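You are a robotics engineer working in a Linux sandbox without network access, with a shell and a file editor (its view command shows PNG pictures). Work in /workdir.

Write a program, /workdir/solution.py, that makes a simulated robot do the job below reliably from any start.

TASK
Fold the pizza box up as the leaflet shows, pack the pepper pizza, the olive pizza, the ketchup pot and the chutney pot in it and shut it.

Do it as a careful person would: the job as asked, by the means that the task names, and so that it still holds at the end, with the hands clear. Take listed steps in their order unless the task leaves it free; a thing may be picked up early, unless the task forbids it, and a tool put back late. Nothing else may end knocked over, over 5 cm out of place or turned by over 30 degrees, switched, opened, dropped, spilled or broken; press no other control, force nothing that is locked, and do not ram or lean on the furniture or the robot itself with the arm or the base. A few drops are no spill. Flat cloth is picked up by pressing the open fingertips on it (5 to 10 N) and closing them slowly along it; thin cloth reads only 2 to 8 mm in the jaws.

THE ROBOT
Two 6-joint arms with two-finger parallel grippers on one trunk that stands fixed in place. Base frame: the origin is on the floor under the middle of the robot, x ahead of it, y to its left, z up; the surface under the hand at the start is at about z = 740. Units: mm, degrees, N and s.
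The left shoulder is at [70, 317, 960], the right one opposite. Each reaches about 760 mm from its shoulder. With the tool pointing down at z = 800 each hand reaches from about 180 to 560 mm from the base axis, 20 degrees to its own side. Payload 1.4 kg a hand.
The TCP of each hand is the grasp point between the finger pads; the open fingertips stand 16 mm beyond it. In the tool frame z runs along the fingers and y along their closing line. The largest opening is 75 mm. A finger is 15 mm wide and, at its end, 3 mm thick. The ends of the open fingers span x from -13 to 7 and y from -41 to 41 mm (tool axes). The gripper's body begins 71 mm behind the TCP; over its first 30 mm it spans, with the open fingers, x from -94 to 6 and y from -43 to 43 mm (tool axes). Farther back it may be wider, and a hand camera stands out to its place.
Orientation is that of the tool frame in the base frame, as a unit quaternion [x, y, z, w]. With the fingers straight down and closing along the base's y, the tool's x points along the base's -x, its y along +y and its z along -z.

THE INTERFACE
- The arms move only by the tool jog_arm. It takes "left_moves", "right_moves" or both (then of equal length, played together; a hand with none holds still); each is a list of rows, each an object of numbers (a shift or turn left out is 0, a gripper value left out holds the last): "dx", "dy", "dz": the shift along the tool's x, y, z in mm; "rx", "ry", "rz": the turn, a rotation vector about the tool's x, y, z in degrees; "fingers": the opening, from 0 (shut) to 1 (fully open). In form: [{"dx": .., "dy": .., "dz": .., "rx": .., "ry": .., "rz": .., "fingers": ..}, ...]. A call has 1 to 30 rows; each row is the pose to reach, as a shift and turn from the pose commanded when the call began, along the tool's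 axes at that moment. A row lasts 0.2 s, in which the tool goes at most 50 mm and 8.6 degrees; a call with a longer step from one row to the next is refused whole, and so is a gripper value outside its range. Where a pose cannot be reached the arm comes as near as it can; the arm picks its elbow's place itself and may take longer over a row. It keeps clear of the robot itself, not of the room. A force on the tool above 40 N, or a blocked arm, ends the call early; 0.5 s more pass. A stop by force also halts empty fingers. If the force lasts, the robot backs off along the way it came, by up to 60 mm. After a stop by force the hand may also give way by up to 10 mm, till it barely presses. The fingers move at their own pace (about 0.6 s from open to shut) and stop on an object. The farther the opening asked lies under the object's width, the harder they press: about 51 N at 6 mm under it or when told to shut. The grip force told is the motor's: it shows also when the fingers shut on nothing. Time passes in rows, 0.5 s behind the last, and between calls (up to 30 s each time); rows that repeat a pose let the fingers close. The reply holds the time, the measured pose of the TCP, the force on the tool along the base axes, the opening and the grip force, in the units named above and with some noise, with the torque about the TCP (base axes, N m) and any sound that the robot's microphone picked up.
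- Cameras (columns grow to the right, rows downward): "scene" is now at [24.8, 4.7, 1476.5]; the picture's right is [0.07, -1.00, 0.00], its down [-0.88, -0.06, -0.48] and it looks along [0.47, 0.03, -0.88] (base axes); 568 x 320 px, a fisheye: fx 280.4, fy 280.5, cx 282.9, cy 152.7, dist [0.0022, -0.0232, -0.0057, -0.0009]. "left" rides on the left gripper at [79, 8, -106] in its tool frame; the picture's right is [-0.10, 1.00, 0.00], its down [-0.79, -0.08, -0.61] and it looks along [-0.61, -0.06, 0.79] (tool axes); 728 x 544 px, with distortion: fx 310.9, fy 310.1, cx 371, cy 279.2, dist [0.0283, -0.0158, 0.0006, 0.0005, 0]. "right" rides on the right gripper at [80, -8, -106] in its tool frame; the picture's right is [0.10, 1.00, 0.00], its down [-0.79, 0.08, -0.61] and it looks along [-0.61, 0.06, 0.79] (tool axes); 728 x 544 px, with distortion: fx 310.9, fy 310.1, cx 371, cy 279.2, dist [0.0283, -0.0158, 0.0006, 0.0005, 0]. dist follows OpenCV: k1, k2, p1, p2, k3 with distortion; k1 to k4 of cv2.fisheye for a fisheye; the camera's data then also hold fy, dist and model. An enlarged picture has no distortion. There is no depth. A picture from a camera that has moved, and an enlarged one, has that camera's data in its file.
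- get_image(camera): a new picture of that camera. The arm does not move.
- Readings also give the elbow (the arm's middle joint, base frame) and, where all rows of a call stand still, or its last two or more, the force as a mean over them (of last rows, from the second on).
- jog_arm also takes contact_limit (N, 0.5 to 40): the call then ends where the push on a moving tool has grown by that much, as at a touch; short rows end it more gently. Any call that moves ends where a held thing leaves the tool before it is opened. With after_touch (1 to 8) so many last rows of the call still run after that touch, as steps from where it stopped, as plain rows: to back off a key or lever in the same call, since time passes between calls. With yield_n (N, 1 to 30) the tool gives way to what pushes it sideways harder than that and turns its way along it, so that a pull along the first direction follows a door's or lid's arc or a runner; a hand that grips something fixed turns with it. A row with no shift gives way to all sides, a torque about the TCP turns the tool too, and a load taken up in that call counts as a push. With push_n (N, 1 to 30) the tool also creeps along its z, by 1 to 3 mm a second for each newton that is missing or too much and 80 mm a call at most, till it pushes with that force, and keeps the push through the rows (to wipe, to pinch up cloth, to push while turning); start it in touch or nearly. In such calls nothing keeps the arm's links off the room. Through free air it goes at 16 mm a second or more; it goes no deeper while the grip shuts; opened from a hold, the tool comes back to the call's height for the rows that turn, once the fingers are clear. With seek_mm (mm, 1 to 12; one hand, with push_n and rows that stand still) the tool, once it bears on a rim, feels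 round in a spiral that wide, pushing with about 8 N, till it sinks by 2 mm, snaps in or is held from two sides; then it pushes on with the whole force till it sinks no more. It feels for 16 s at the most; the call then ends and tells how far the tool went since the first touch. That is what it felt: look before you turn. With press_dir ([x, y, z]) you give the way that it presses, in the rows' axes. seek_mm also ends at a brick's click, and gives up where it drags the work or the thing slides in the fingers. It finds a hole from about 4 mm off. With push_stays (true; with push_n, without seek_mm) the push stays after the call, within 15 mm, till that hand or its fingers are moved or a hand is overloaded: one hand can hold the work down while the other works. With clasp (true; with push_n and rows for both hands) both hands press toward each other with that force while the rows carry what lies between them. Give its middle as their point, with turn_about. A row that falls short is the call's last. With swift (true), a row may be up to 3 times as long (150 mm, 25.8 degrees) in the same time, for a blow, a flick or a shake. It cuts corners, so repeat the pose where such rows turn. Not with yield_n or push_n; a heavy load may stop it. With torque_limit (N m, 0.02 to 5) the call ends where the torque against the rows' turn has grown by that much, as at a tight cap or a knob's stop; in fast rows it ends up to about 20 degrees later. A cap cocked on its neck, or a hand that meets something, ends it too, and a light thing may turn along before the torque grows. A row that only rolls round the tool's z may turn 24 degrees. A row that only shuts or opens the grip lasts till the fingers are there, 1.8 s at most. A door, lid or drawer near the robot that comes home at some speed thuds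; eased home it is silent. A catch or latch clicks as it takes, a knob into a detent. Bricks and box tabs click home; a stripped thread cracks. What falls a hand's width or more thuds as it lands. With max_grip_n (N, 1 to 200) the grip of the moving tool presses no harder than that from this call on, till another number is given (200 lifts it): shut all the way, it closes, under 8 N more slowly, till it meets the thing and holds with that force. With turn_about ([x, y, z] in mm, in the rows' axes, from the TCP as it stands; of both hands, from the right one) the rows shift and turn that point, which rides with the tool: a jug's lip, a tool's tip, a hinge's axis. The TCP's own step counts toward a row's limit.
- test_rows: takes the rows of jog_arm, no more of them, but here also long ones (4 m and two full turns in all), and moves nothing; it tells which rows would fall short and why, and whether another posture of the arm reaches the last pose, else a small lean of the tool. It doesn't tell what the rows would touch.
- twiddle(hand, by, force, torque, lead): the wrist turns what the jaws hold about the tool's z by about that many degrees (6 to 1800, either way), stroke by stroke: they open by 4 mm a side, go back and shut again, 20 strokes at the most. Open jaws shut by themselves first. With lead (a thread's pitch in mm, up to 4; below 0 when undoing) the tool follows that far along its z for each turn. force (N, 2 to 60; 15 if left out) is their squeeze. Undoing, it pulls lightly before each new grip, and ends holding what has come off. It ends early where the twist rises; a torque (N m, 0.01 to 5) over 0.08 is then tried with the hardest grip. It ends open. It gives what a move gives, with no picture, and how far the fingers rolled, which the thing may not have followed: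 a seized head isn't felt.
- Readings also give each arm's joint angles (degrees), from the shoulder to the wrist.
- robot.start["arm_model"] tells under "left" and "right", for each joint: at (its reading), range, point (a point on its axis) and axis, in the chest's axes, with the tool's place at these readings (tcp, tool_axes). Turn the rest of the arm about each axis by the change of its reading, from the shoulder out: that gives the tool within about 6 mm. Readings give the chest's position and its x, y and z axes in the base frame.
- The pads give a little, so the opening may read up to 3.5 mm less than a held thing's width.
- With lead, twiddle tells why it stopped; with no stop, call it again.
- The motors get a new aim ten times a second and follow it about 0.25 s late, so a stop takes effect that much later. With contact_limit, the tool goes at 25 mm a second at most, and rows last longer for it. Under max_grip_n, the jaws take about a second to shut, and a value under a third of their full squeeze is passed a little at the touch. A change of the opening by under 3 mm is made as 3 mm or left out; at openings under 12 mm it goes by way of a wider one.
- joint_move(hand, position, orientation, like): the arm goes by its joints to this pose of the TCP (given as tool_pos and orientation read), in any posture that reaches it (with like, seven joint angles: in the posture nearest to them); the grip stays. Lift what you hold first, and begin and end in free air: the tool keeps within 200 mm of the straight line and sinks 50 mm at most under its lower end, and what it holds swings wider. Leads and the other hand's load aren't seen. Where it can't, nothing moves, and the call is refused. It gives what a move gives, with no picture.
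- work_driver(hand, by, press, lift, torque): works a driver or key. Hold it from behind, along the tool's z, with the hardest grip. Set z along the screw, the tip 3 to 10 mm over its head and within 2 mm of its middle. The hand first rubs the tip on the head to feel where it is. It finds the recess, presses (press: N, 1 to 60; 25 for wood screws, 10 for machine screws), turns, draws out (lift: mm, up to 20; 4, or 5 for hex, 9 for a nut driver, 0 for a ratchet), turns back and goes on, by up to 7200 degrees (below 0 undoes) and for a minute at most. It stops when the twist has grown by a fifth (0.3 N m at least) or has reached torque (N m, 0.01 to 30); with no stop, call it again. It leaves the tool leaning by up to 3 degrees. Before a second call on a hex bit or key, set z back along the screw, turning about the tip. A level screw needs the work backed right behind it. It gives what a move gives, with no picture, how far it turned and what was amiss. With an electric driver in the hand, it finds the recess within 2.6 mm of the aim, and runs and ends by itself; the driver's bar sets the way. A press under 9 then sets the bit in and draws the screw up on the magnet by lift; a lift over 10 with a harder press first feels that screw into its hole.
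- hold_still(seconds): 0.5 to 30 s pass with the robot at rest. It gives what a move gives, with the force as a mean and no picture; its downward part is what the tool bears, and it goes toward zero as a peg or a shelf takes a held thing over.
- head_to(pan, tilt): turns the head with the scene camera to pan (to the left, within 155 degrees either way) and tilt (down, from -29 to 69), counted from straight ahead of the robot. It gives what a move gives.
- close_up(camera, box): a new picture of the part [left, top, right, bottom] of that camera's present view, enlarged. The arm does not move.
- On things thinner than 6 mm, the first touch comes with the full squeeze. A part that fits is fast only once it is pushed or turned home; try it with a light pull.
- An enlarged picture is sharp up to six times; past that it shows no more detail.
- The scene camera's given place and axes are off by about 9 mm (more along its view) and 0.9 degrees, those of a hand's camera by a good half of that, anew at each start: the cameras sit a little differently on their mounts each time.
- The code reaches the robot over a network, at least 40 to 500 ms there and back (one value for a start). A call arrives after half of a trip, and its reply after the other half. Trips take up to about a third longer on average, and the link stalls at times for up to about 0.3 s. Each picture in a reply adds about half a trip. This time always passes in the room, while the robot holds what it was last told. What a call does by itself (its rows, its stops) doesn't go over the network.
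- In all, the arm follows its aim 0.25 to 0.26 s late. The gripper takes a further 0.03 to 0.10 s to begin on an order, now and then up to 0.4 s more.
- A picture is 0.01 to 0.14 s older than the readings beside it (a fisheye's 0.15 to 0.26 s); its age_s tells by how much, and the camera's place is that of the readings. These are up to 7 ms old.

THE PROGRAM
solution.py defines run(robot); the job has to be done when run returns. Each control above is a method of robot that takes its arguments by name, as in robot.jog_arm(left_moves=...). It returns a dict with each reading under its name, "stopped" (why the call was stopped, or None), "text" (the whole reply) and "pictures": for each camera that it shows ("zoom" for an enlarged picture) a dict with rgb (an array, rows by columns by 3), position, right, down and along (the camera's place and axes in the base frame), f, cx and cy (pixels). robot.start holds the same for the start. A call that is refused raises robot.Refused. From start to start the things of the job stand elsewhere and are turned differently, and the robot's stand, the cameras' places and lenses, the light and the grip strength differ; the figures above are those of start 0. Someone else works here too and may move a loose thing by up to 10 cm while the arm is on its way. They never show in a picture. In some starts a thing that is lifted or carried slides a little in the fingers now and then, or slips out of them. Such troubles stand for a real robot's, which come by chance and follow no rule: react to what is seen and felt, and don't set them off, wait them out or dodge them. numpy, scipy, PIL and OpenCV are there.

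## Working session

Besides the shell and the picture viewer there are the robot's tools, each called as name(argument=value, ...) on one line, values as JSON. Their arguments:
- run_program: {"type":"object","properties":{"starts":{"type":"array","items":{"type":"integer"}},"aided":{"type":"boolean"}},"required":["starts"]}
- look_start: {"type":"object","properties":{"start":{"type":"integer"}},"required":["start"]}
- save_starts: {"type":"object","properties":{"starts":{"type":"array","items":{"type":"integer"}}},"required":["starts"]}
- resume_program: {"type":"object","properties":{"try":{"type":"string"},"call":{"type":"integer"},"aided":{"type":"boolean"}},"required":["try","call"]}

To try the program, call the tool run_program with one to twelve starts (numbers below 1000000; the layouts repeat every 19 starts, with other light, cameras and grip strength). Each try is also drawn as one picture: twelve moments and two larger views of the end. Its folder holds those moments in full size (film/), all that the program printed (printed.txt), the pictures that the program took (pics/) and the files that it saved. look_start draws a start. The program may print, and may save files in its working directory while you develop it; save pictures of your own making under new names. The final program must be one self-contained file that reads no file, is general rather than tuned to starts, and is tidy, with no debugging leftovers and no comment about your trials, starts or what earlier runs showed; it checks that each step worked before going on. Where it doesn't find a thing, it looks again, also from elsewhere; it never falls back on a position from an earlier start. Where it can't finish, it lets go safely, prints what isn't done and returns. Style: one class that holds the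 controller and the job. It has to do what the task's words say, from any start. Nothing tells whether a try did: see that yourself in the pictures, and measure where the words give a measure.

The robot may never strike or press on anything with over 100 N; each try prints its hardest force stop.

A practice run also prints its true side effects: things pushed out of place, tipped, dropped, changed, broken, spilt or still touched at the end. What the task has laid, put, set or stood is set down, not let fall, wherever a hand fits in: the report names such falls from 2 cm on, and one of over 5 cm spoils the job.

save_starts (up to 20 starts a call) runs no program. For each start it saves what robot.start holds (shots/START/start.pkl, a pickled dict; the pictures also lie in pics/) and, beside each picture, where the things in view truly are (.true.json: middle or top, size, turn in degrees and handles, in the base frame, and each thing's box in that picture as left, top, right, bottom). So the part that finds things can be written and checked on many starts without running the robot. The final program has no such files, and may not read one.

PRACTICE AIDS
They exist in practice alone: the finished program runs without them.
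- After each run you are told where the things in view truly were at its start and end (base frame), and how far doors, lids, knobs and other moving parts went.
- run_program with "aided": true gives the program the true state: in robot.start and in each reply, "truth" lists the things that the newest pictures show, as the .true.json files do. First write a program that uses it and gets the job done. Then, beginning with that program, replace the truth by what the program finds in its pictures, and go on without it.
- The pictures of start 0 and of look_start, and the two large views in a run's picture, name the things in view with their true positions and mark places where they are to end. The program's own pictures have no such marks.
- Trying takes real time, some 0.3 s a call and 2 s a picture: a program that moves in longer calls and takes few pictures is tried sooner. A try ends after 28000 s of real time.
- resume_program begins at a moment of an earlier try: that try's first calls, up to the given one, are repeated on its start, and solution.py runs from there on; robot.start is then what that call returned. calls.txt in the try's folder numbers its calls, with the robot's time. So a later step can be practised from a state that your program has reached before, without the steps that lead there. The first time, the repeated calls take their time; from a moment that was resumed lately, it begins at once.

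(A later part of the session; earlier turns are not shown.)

```bash
cd /workdir; for s in 5 7 9 10; do echo == $s; tmp/g 072_start$s 0 2000 'squeeze|dwell|LOOKED' 130 | sed -E 's/ [lr] \[.*\] w [0-9.]+ g [0-9.]+//' | cut -c1-100 | grep -v 'LOOKED lock' | tr '\n' ';' | sed -E 's/ d[0-9]+ h[0-9]+ t-?[0-9]+ w69//g; s/squeeze[0-9]+ //g; s/LOOKED (fold the|turn in the)//g; s/box//g'; echo; n=$(grep -n 'plan lock' runs/072_start$s/log.txt | head -1 | sed -E 's/.*\[([0-9]+) [0-9]+s\].*/\1/'); tmp/g 072_start$s $n 2000 'plan|edge|up |lift 76|rest|KEY|UNS|wall|over|pinch|eased|STOP|LOOK' 140 | sed 's/ box.*//' | head -32; done
```

```text
== 5
45 a0 [395 -22 149];59 a0 [397 -23 149];69 a0 [398 -23 149];82 a1 [401 -24 149];98 a18 [404 -25 148];114 a29 [405 -26 148];131 a36 RS=37 [405 -26 148];138 dwell [406 -26 148];147 a81 RS=96 [406 -26 148];152 dwell RFE=-76 RBE=-76 RS=160 [406 -26 148];159  right side RFE=-43 RBE=-43 RS=96 [406 -26 148];167 a0 [407 -27 148];183 a16 [403 -24 149];202 a29 [404 -24 149];218 a34 [405 -24 149];226 dwell [404 -23 148];235 a75 LS=88 [403 -23 148];240 dwell LBE=-28 LS=148 LFE=-28 [403 -23 148];248 a88 LS=101 [402 -23 148];253 dwell LBE=-72 LS=159 LFE=-72 [402 -23 148];260  left side RFE=-43 RBE=-43 RS=96 LBE=-41 LS=95 LFE=-41 [401 -22 148];305  left front ear RFE=-43 RBE=-43 RS=95 LBE=-41 LS=90 LFE=86 [404 116 163];329  right front ear RFE=86 RBE=-43 RS=88 LBE=-41 LS=90 LFE=86 [403 115 163];
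329 LOOKED turn in the right front ear RFE=86 RBE=-43 RS=88 LBE=-41 LS=90 LFE=86
329 plan lock the front wall 0.55 l{'x': 0, 'lean': 0, 'flip': -1} r{'spot': [0.0, 25.0, 3.0]}
345 edge l [0.5 -197.2 0.6] F [-3 -12.1 -1 ] w 75.0 g 0.1
346 up l [0.2 -178.2 54 ] F [-7 -9.2 1.7] w 75.0 g 0.2 IW=14 WT=24 FW=13
355 edge l [-1.2 -185.3 3.9] F [-1.4 -4.5 0 ] w 75.0 g 0.0 IW=2 WT=15 FW=3
358 lift 76 l [2 -116.1 70.4] F [-7.8 -6.5 1 ] w 75.0 g 0.1 RFE=88 FW=67 LFE=88
359 rest l [-2.9 -196.4 110.8] F [-5.5 -4.1 -2.2] w 75.0 g 0.0 RFE=86 IW=1 WT=12 FW=31 LFE=86
361 KEY jog_arm left hand out of reach row 3 (row 3: joint 4 at its end; short by 18.0 mm and 2.0 degrees)
362 KEY jog_arm left hand out of reach row 1 (row 1: joint 4 at its end; short by 27.0 mm and 4.0 degrees)
363 KEY jog_arm left hand out of reach row 1 (row 1: joint 4 at its end; short by 28.0 mm and 3.0 degrees)
364 KEY jog_arm left hand out of reach row 2 (row 2: joint 4 at its end; short by 11.0 mm and 1.0 degrees)
372 wall l [3.7 -100.4 71.3] F [-7.2 -5.9 -2.3] w 12.7 g 0.0 RFE=89 WT=14 FW=86 LFE=89
373 over 75 l [1.9 -83.3 77.8] F [7 -1.1 -0.3] w 21.1 g 0.1 IW=7 WT=25 FW=90
374 over 60 l [1.6 -78.5 77.4] F [3.8 -3.3 5 ] w 26.0 g 0.0 IW=10 WT=30
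375 over 45 l [1 -73.5 73.6] F [-3.4 -6.1 5.3] w 34.3 g 0.7 IW=11 WT=40
376 over 30 l [0.4 -69.4 68.9] F [-5.3 -5.1 3.4] w 42.4 g 0.2 WT=50
377 over 15 l [0.5 -65.7 61.6] F [-8 -4.1 2.5] w 46.5 g 0.7 WT=65
378 over 0 l [0.3 -63.7 51.5] F [-7.4 -3.3 2.2] w 46.5 g 0.5 WT=82
379 over -20 l [1 -59.3 42.1] F [-5.1 -3.7 4.3] w 40.6 g 0.4 RS=90 WT=95
380 over -35 l [1.3 -61 37.1] F [-5.8 -5.2 6.8] w 37.8 g 1.5 IW=18 WT=98
381 over -50 l [2 -66.1 31.1] F [1.2 -4 9.3] w 31.5 g 5.6 IW=32
382 STOPPED  2 (left hand): the held thing left the tool
383 over -60 l [2.7 -69.7 23.8] F [-3.7 -3.9 9.9] w 28.1 g 3.6 IW=46
385 pinch l [2.9 -97.2 20.5] F [3.8 -3.3 13.1] w 17.3 g 42.1 IW=79 WT=85
387 pinch l [3.4 -95.6 16.1] F [-1.6 -4.2 7.7] w 8.5 g 54.7 IW=112 WT=69
388 eased l [3.5 -97.1 15.6] F [7.2 -0.6 6 ] w 9.2 g 6.6 IW=106 WT=74
390 pinch l [3.3 -91.3 10.7] F [6.7 -0.5 2.4] w 8.5 g 56.7 IW=102 WT=78
391 eased l [3.2 -93.8 10.9] F [-3.8 1.3 1.6] w 9.4 g 7.6
392 rest l [0.9 -126.2 77.3] F [-0.9 0.5 -3.9] w 73.7 g 0.1 IW=100
397 LOOKED lock the front wall RFE=90 RBE=-43 RS=90 IW=100 WT=79 FW=90 LBE=-41 LS=90 LFE=90
397 plan lock the front wall 0.55 l{'x': 0, 'lean': 0, 'flip': -1} r{'spot': [0.0, 25.0, 3.0]}
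411 KEY jog_arm heard click, click
== 7
46 a0 [431 -179 141];59 a4 [431 -178 141];73 a9 [433 -180 141];88 a17 [440 -184 140];106 a27 [441 -184 140];122 a32 RS=38 [441 -184 140];129 dwell [442 -184 140];143 a80 RS=93 [441 -184 140];148 dwell [442 -184 140];157 a84 RS=96 [443 -184 140];162 dwell [443 -184 140];169  right side RS=84 [443 -184 140];177 a84 RS=94 [442 -184 140];183 dwell [443 -184 140];192 a84 RS=96 [443 -184 140];197 dwell [443 -184 140];204  right side RS=84 [443 -184 140];211 a84 RS=93 [443 -184 140];216 dwell [443 -184 140];225 a84 RS=98 [443 -183 140];230 dwell RFE=-14 [443 -184 140];237  right side RS=85 [443 -184 140];247 a0 [444 -185 140];262 a8 [442 -183 140];278 a18 [435 -178 140];297 a27 [435 -177 140];312 a29 [435 -177 140];329 a34 [434 -176 140];339 dwell [420 -165 140];346  left side RS=84 LS=69 [418 -166 140];353 a84 RS=93 [418 -166 140];359 dwell [425 -173 139];373 a85 RS=97 [425 -173 139];378 dwell [425 -173 139];385  right side RS=85 LS=69 [426 -173 139];396 a69 LS=76 [425 -172 139];402 dwell LS=141 LBE=-10 LFE=-10 [424 -172 139];411 a84 LS=96 [423 -171 139];416 dwell LS=148 LBE=-28 LFE=-28 [422 -170 139];430 a88 LS=94 [421 -169 139];435 dwell LS=155 LBE=-58 LFE=-58 [421 -169 139];442  left side RS=85 LS=92 LBE=-31 LFE=-31 [420 -169 139];455 a85 RS=96 [420 -169 139];460 dwell [421 -169 139];469 a85 RS=98 [421 -169 139];474 dwell RS=146 RBE=-26 RFE=-26 [421 -169 139];481  right side RS=87 RBE=-10 RFE=-10 LS=92 LBE=-31 LFE=-31 [422 -170 138];523  left front ear RS=87 RBE=-10 RFE=-10 LS=88 LBE=-31 LFE=79 [343 -171 -162];567  right front ear RS=88 RBE=-10 RFE=86 LS=88 LBE=-31 LFE=79 [445 -209 153];
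567 LOOKED turn in the right front ear RS=88 RBE=-10 RFE=86 LS=88 LBE=-31 LFE=79
567 place lock the front wall 2.32 2.27 [380.5 -230.8 190.4]
567 plan lock the front wall 2.32 l{'x': 20, 'lean': -26, 'flip': -1} r{'spot': [0.0, 25.0, 3.0]}
586 edge l [24.1 -191.9 1.8] F [12.5 -12 8.1] w 74.4 g 4.4
587 up l [23.6 -176.8 50.2] F [-1.9 -9.9 0.5] w 74.0 g 4.1 FW=9 WT=23 IW=15
596 edge l [26.4 -186.8 6.3] F [11.6 -4.1 1.1] w 73.6 g 1.9 FW=3 WT=11 IW=2
599 lift 76 l [21.5 -111.1 75.4] F [-2.9 -3.2 0.2] w 73.6 g 1.2 RFE=88 FW=71 WT=16 IW=5 LS=84 LFE=86
600 rest l [19.6 -192.7 117.5] F [-1.1 -1 -4.4] w 73.6 g 0.0 RFE=86 FW=33 WT=9 IW=1 LFE=79
605 wall l [15.8 -100.6 69.8] F [-11.1 -2.2 -1.2] w 14.0 g 0.1 RFE=89 FW=84 WT=12 LFE=88
606 over 75 l [20.2 -85.2 73.9] F [0.8 -5.7 3.8] w 19.6 g 0.0 RFE=93 FW=91 WT=18 IW=5 LFE=92
607 over 60 l [21.1 -79.6 72.6] F [8.6 -7.4 5.6] w 26.4 g 0.0 RS=86 RFE=102 WT=26 IW=10 LFE=95
608 over 45 l [21.4 -75.4 69.4] F [8.3 -5.3 7.6] w 34.4 g 0.4 RFE=106 WT=36 LFE=97
609 over 30 l [20.7 -72.4 65.7] F [7.9 -4.8 8.4] w 42.8 g 0.6 RFE=108 WT=47
610 over 15 l [20.6 -69.2 61.2] F [4.4 -6.8 9.2] w 45.6 g 1.0 WT=57 IW=14 LFE=99
611 over 0 l [21 -67.6 55 ] F [7.1 -7.7 15.3] w 45.6 g 0.1 WT=55 IW=36
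612 over -20 l [15.4 -54.7 48.8] F [8.8 -5.3 10.6] w 41.6 g 0.0 RFE=103 WT=50 IW=54 LFE=97
613 over -35 l [14.8 -58.2 38.5] F [7 -4.4 8.7] w 36.4 g 1.7 RFE=94 WT=66 IW=58 LS=87 LFE=94
614 over -50 l [14.2 -61.5 32.8] F [10 -5.1 7.9] w 32.0 g 2.5 WT=70 IW=67
615 STOPPED  2 (left hand): the held thing left the tool
616 over -60 l [12.8 -64.5 26 ] F [9.6 -4.7 7 ] w 28.4 g 2.7 RS=88 WT=78 IW=70 LS=88
618 pinch l [10.3 -90.3 21.1] F [10.3 -4.6 6 ] w 8.4 g 54.2 RFE=90 WT=69 IW=111 LFE=90
619 eased l [9.5 -94.2 20.7] F [-7.5 4.1 5.8] w 9.2 g 7.5
621 pinch l [12.6 -89.2 13.1] F [-12.3 4.1 2.9] w 8.4 g 56.9 WT=71
622 eased l [11.5 -94 13.1] F [-10.6 4.9 0.7] w 9.2 g 7.3 IW=109
624 pinch l [15.2 -87 8.4] F [-13.5 6.4 0.5] w 8.4 g 56.9
625 eased l [14.1 -91.3 8.2] F [2.8 1.5 -1.1] w 9.2 g 6.7
626 rest l [15.3 -127.2 75.1] F [-0.8 0 -3.7] w 73.6 g 0.1 RFE=86 FW=52 WT=43 IW=65 LFE=86
631 LOOKED lock the front wall RS=88 RBE=-10 RFE=86 FW=52 WT=43 IW=65 LS=88 LBE=-31 LFE=86
631 place lock the front wall 1.87 1.87 [439.5 -210.8 153.9]
631 plan lock the front wall 1.87 l{'x': 20, 'lean': -26, 'flip': -1} r{'spot': [-55.0, 25.0, 3.0]}
652 over 36 l [23.4 -67.5 76.2] F [10.8 -2.7 2.6] w 40.0 g 0.7 FW=87
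653 over 18 l [21.8 -60.2 66.2] F [4.7 -2.6 3.9] w 43.2 g 0.7
== 9
46 a0 [304 -124 148];61 a16 [302 -123 148];77 a26 [300 -122 148];89 a30 LS=32 [300 -121 148];107 a40 LS=46 [298 -121 148];114 dwell LS=136 LFE=-2 LBE=-2 [298 -120 148];124 a81 LS=93 [298 -120 148];129 dwell LS=146 LFE=-23 LBE=-23 [297 -119 148];139 a87 LS=93 [296 -119 148];144 dwell LS=147 LFE=-26 LBE=-27 [296 -119 148];151  left side LS=88 LFE=-12 LBE=-12 [296 -119 148];176 a0 [333 -117 140];188 a6 [333 -117 140];198 a7 [334 -118 139];214 a21 [337 -121 139];227 a26 [337 -121 139];242 a28 [340 -124 138];257 a31 [341 -125 137];269 a36 RS=44 [340 -124 137];276 dwell [341 -124 137];283  right side RS=83 LS=87 LFE=-12 LBE=-12 [341 -124 137];296 a83 RS=96 [341 -124 137];301 dwell RS=147 RFE=-25 RBE=-26 [341 -124 137];311 a88 RS=100 [342 -124 137];316 dwell RS=150 RFE=-38 RBE=-39 [342 -125 137];323  right side RS=90 LS=87 RFE=-19 LFE=-12 LBE=-12 RBE=-19 [342 -125 137];349  left front ear RS=90 LS=86 RFE=-19 LFE=44 LBE=-12 RBE=-19 [342 -124 137];379  left front ear RS=90 LS=87 RFE=-19 LFE=86 LBE=-12 RBE=-19 [342 -124 137];404  right front ear RS=87 LS=87 RFE=86 LFE=86 LBE=-12 RBE=-19 [342 -123 137];
419 plan lock the front wall 1.49 l{'x': 20, 'lean': -26, 'flip': -1} r{'spot': [-55.0, 48.0, 3.0]}
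434 edge l [20.5 -193.7 1.2] F [-1.2 -12.1 -0.8] w 74.9 g 0.6
435 up l [19.8 -174.6 53.7] F [0.4 -8 0 ] w 74.9 g 0.1 FW=10 WT=28 IW=14
443 edge l [27 -183.6 0.9] F [1.8 -3.8 4.6] w 74.9 g 0.0 FW=3 WT=12 IW=2
446 lift 76 l [21.9 -111.9 71.1] F [-5.3 -6.2 -0.3] w 74.9 g 0.0 FW=71 WT=18 IW=5 LFE=87
447 rest l [18.2 -196.1 111.7] F [-0.2 -0.5 -3.8] w 74.9 g 0.0 FW=32 WT=11 IW=1 LFE=86
453 wall l [16.9 -97.7 72.6] F [-5.4 -4.3 -2.2] w 14.0 g 0.1 FW=86 WT=13 RFE=89 LFE=89
454 over 75 l [20.6 -85.8 73.6] F [-4.4 -6.5 0.4] w 19.4 g 0.1 FW=91 WT=20 IW=6 LFE=91
455 over 60 l [21.9 -78.3 72.8] F [-6 -7.4 2.7] w 26.3 g 0.0 WT=29 IW=10 RFE=93 LFE=93
456 over 45 l [22.1 -74 71.1] F [-0.4 -4.7 7 ] w 34.2 g 0.1 WT=37 RFE=96 LFE=96
457 over 30 l [21.8 -70.1 68.2] F [-0.4 -3.7 7.4] w 42.1 g 0.4 WT=46
458 over 15 l [21.1 -65.4 60.3] F [-4.6 -4 1.3] w 46.4 g 0.9 WT=65
459 over 0 l [21.2 -63.1 53 ] F [-0.8 -5 7.1] w 46.4 g 0.4 WT=75 IW=17 RFE=98 LFE=98
460 over -20 l [19.6 -57.2 43.3] F [-5.8 -0.7 3.7] w 39.6 g 2.0 WT=82 LS=88 IW=28 RFE=94 LFE=94
461 over -35 l [19.2 -58.7 38.5] F [1.9 -3.3 7.2] w 36.7 g 1.1 WT=90 RS=89
462 over -50 l [17.4 -62.6 30.7] F [2.6 -3.3 9.1] w 31.7 g 4.1 WT=98 LS=90 IW=35 RFE=92
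463 STOPPED  2 (left hand): the held thing left the tool
464 over -60 l [16.1 -65.7 24.4] F [7 -2.1 8.9] w 28.1 g 3.6 IW=48 LFE=91
466 pinch l [15.2 -92.8 19.7] F [7.8 -3.5 9.5] w 15.8 g 46.8 WT=79 IW=88 RFE=90 LFE=90
468 pinch l [14.2 -91.9 15.8] F [7.8 -0.1 6.9] w 8.3 g 59.1 WT=70 LS=89 IW=110
469 eased l [14.2 -94.6 15.6] F [-3.3 1.3 3.8] w 9.4 g 8.0 WT=75 IW=106
471 pinch l [16 -90.3 12.4] F [2.3 -0.6 3.3] w 8.6 g 57.7 WT=78 IW=103
472 eased l [16 -93.2 12.2] F [-2.3 2.4 1.1] w 9.4 g 7.3
473 rest l [14.1 -125.9 79.8] F [0.2 -0.3 -4 ] w 74.2 g 0.0 IW=101
478 LOOKED lock the front wall FW=90 WT=78 RS=90 LS=89 IW=101 RFE=90 LFE=90 LBE=-12 RBE=-19
478 place lock the front wall 1.63 1.63 [368.3 -62 144.9]
478 plan lock the front wall 1.63 l{'x': 20, 'lean': -26, 'flip': -1} r{'spot': [-55.0, 48.0, 3.0]}
495 KEY jog_arm heard click, click
495 over 36 l [19.3 -66.4 74 ] F [-0.9 -0.5 3.7] w 39.6 g 0.6 WT=80 IW=100
496 over 18 l [21.2 -59.6 60.9] F [-6.2 -2.5 -2.5] w 42.8 g 0.1
497 over 0 l [27.3 -63.3 42.6] F [-3.8 -1 -4.1] w 39.6 g 0.1
498 over -20 l [31.6 -59.3 31.4] F [-7.5 0.1 -3.9] w 39.6 g 0.0
== 10
46 a0 [283 -199 177];61 a16 [274 -201 177];74 a27 [264 -201 178];92 a34 LS=40 [262 -201 178];99 dwell LS=138 LFE=-6 LBE=-6 [261 -201 178];106  left side LS=82 [256 -201 178];117 a82 LS=87 [257 -201 178];124 dwell LS=144 LFE=-18 LBE=-18 [255 -201 178];134 a86 LS=94 [254 -201 179];139 dwell [254 -201 179];146  left side LS=86 LFE=-4 LBE=-7 [253 -201 179];170 a0 [354 -243 157];184 a17 d21 h15 t-2 w68 [356 -244 156];202 a30 [355 -243 157];218 a35 RS=40 [354 -242 157];226 dwell [356 -244 156];238 a71 RS=81 [357 -244 156];245 dwell [365 -249 155];257 a77 RS=89 [365 -249 155];262 dwell [365 -249 155];274 a82 RS=93 [366 -249 155];281 dwell [366 -250 155];290 a82 RS=96 [367 -250 155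];295 dwell [367 -250 154];302  right side LS=86 LFE=-5 LBE=-7 RS=84 [367 -250 154];311 a84 RS=94 [367 -250 154];319 dwell [370 -253 154];333 a84 RS=97 [371 -253 154];338 dwell RFE=-12 [371 -253 154];345  right side LS=85 LFE=-5 LBE=-7 RS=84 [371 -253 154];352 a84 RS=91 [371 -252 154];359 dwell [371 -253 154];368 a84 RS=95 [371 -253 154];376 dwell [379 -260 153];383  right side LS=85 LFE=-5 LBE=-7 RS=84 [380 -260 152];390 a84 RS=92 [380 -260 152];396 dwell [385 -263 152];405 a84 RS=95 [384 -263 152];410 dwell [384 -263 152];417  right side LS=85 LFE=-5 LBE=-7 RS=84 [385 -263 152];424 a84 RS=91 [384 -263 152];430 dwell [392 -267 152];440 a84 RS=98 [392 -266 152];446 dwell [401 -272 151];453  right side LS=85 LFE=-5 LBE=-7 RS=84 [401 -272 151];463 a84 RS=94 [401 -272 151];470 dwell [404 -274 151];479 a84 RS=93 [404 -274 151];484 dwell [404 -274 151];491  right side LS=85 LFE=-5 LBE=-7 RS=84 [405 -275 151];awk: cmd. line:1: |lift
awk: cmd. line:1: ^ syntax error
```

```bash
cd /workdir
f(){ awk -v a=$2 -v b=$3 '{n=substr($1,2)+0; if(n>=a&&n<=b) print}' runs/$1/log.txt | sed -E 's/^\[([0-9]+) [0-9]+s\]/\1/; s/\[ +/[/g; s/ +/ /g; s/ box.*//; s/ tip//; s/\. / /g' | cut -c1-140; }; f 072_start7 169 184; f 072_start10 302 320;  f 072_start5 147 153; grep -E 'plan fold the right' runs/072_start{7,10}/log.txt | cut -c1-140 | head -4
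```

```text
169 LOOKED fold the right side RS=84
169 SAVED 169_fold_the_right_side call 169
169 plan fold the right side 0.0 r{'lean': 0, 'flip': -1}
177 squeeze12 a84 d47 h21 t25 w69 r [58.3 30.9 1 ] F [1.3 2.2 24.1] lag [-8 1.4 -1.4] w 59.6 g 0.1 RS=94
178 to 105 t32 w55 r [56.3 31.8 0.7] F [1.4 1.9 23.7] lag [-8.8 3.2 -2.9] w 54.4 g 0.1 RS=104
179 to 128 t41 w37 r [57.5 32.5 0.7] F [0.3 -2.6 22.2] lag [-8.9 5.2 -3.3] w 35.2 g 0.1 RS=130
180 STOPPED stopped in row 3 (right hand): the held thing left the tool; the commanded pose is now the measured one
180 KEY jog_arm stopped in row 3 (right hand) the held thing left the tool; the commanded pose is now the measured one
181 to 154 t36 w23 r [68.8 34.8 1.6] F [-1 -4.7 16.8] lag [-10.9 7.5 -1.6] w 21.6 g 2.1 RS=136 RBE=-2 RFE=-2
182 to 164 t28 w19 r [74.1 35.6 1.3] F [-1 -4.6 17.5] lag [-12.1 8.1 -0.7] w 17.6 g 4.2 RS=137 RBE=-5 RFE=-5
183 dwell r [73.6 36 1 ] F [1.2 0.4 19.2] lag [-11.4 7.7 -1.1] w 17.6 g 6.0
302 LOOKED fold the right side LS=86 LFE=-5 LBE=-7 RS=84
302 SAVED 302_fold_the_right_side call 302
302 plan fold the right side 0.0 r{'lean': 0, 'flip': -1}
311 squeeze12 a84 d47 h21 t25 w69 r [56.1 -62.6 2.3] F [3.1 2.5 22.5] lag [-8 0.2 -2 ] w 59.2 g 0.0 RS=94
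312 to 105 t32 w55 r [55 -62.1 2.3] F [1.8 -0.3 23.4] lag [-8.4 2.1 -3.4] w 53.3 g 0.1 RS=106
313 to 128 t41 w38 r [55.2 -61.7 2.9] F [0.1 -2.2 20.8] lag [-8.5 3.4 -3.5] w 34.8 g 0.0 RS=131
314 STOPPED stopped in row 3 (right hand): the held thing left the tool; the commanded pose is now the measured one
314 KEY jog_arm stopped in row 3 (right hand) the held thing left the tool; the commanded pose is now the measured one
315 STOPPED stopped in row 1 (right hand): the held thing left the tool; the commanded pose is now the measured one
315 KEY jog_arm stopped in row 1 (right hand) the held thing left the tool; the commanded pose is now the measured one
316 to 154 t36 w24 r [66.1 -59.8 3.4] F [8.8 4.1 14.8] lag [-10.4 5.4 -2.2] w 21.1 g 2.3 RS=135
317 STOPPED stopped in row 2 (right hand): the held thing left the tool; the commanded pose is now the measured one
317 KEY jog_arm stopped in row 2 (right hand) the held thing left the tool; the commanded pose is now the measured one
318 to 164 t28 w19 r [73 -59.1 2.9] F [4.4 1.4 14.9] lag [-11.1 5.6 -2 ] w 16.3 g 1.0
319 dwell r [72.3 -59.1 2.7] F [3.9 -1.4 14.9] lag [-10.8 5.4 -2.1] w 16.3 g 0.9
147 squeeze12 a81 d45 h22 t24 w69 r [51.2 -3.1 1.1] F [3 7 20.1] lag [-6.4 0.7 -2.6] w 61.1 g 0.1 RS=96
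148 to 102 t31 w56 r [49.9 -2.6 0.4] F [1.7 -1 23 ] lag [-8.5 3.3 -4.2] w 55.6 g 0.1 RS=106
149 to 125 t36 w38 r [49.9 -2.1 0.2] F [5 4.1 22.6] lag [-8.4 4.7 -4.8] w 37.4 g 0.0 RS=132
150 to 151 t38 w24 r [56 -2.3 2.1] F [-0.1 -1.1 21.5] lag [-9.2 8.4 -3.5] w 24.2 g 6.9 RFE=-16 RBE=-17 RS=144
151 to 164 t28 w18 r [62 -3.2 5.7] F [-2.1 -3.1 22.5] lag [-9.8 8.8 -2.1] w 18.9 g 6.1 RFE=-21 RBE=-21 RS=146
152 dwell r [57.6 -3.3 1.1] F [1.7 1.2 19.4] lag [-8.4 6.6 -3 ] w 16.9 g 5.8 RFE=-76 RBE=-76 RS=160
runs/072_start7/log.txt:[36 71s] plan fold the right side 0.0 r{'lean': 0, 'flip': -1}  box [ 427.6 -181.8  140.9] cpu 10
runs/072_start7/log.txt:[169 327s] plan fold the right side 0.0 r{'lean': 0, 'flip': -1}  box [ 438.6 -185.8  139.9] cpu 11
runs/072_start7/log.txt:[204 434s] plan fold the right side 0.0 r{'lean': 0, 'flip': -1}  box [ 438.6 -185.8  139.9] cpu 11
runs/072_start7/log.txt:[346 711s] plan fold the right side 0.0 r{'lean': 0, 'flip': -1}  box [ 413.6 -167.8  139.9] cpu 13
```

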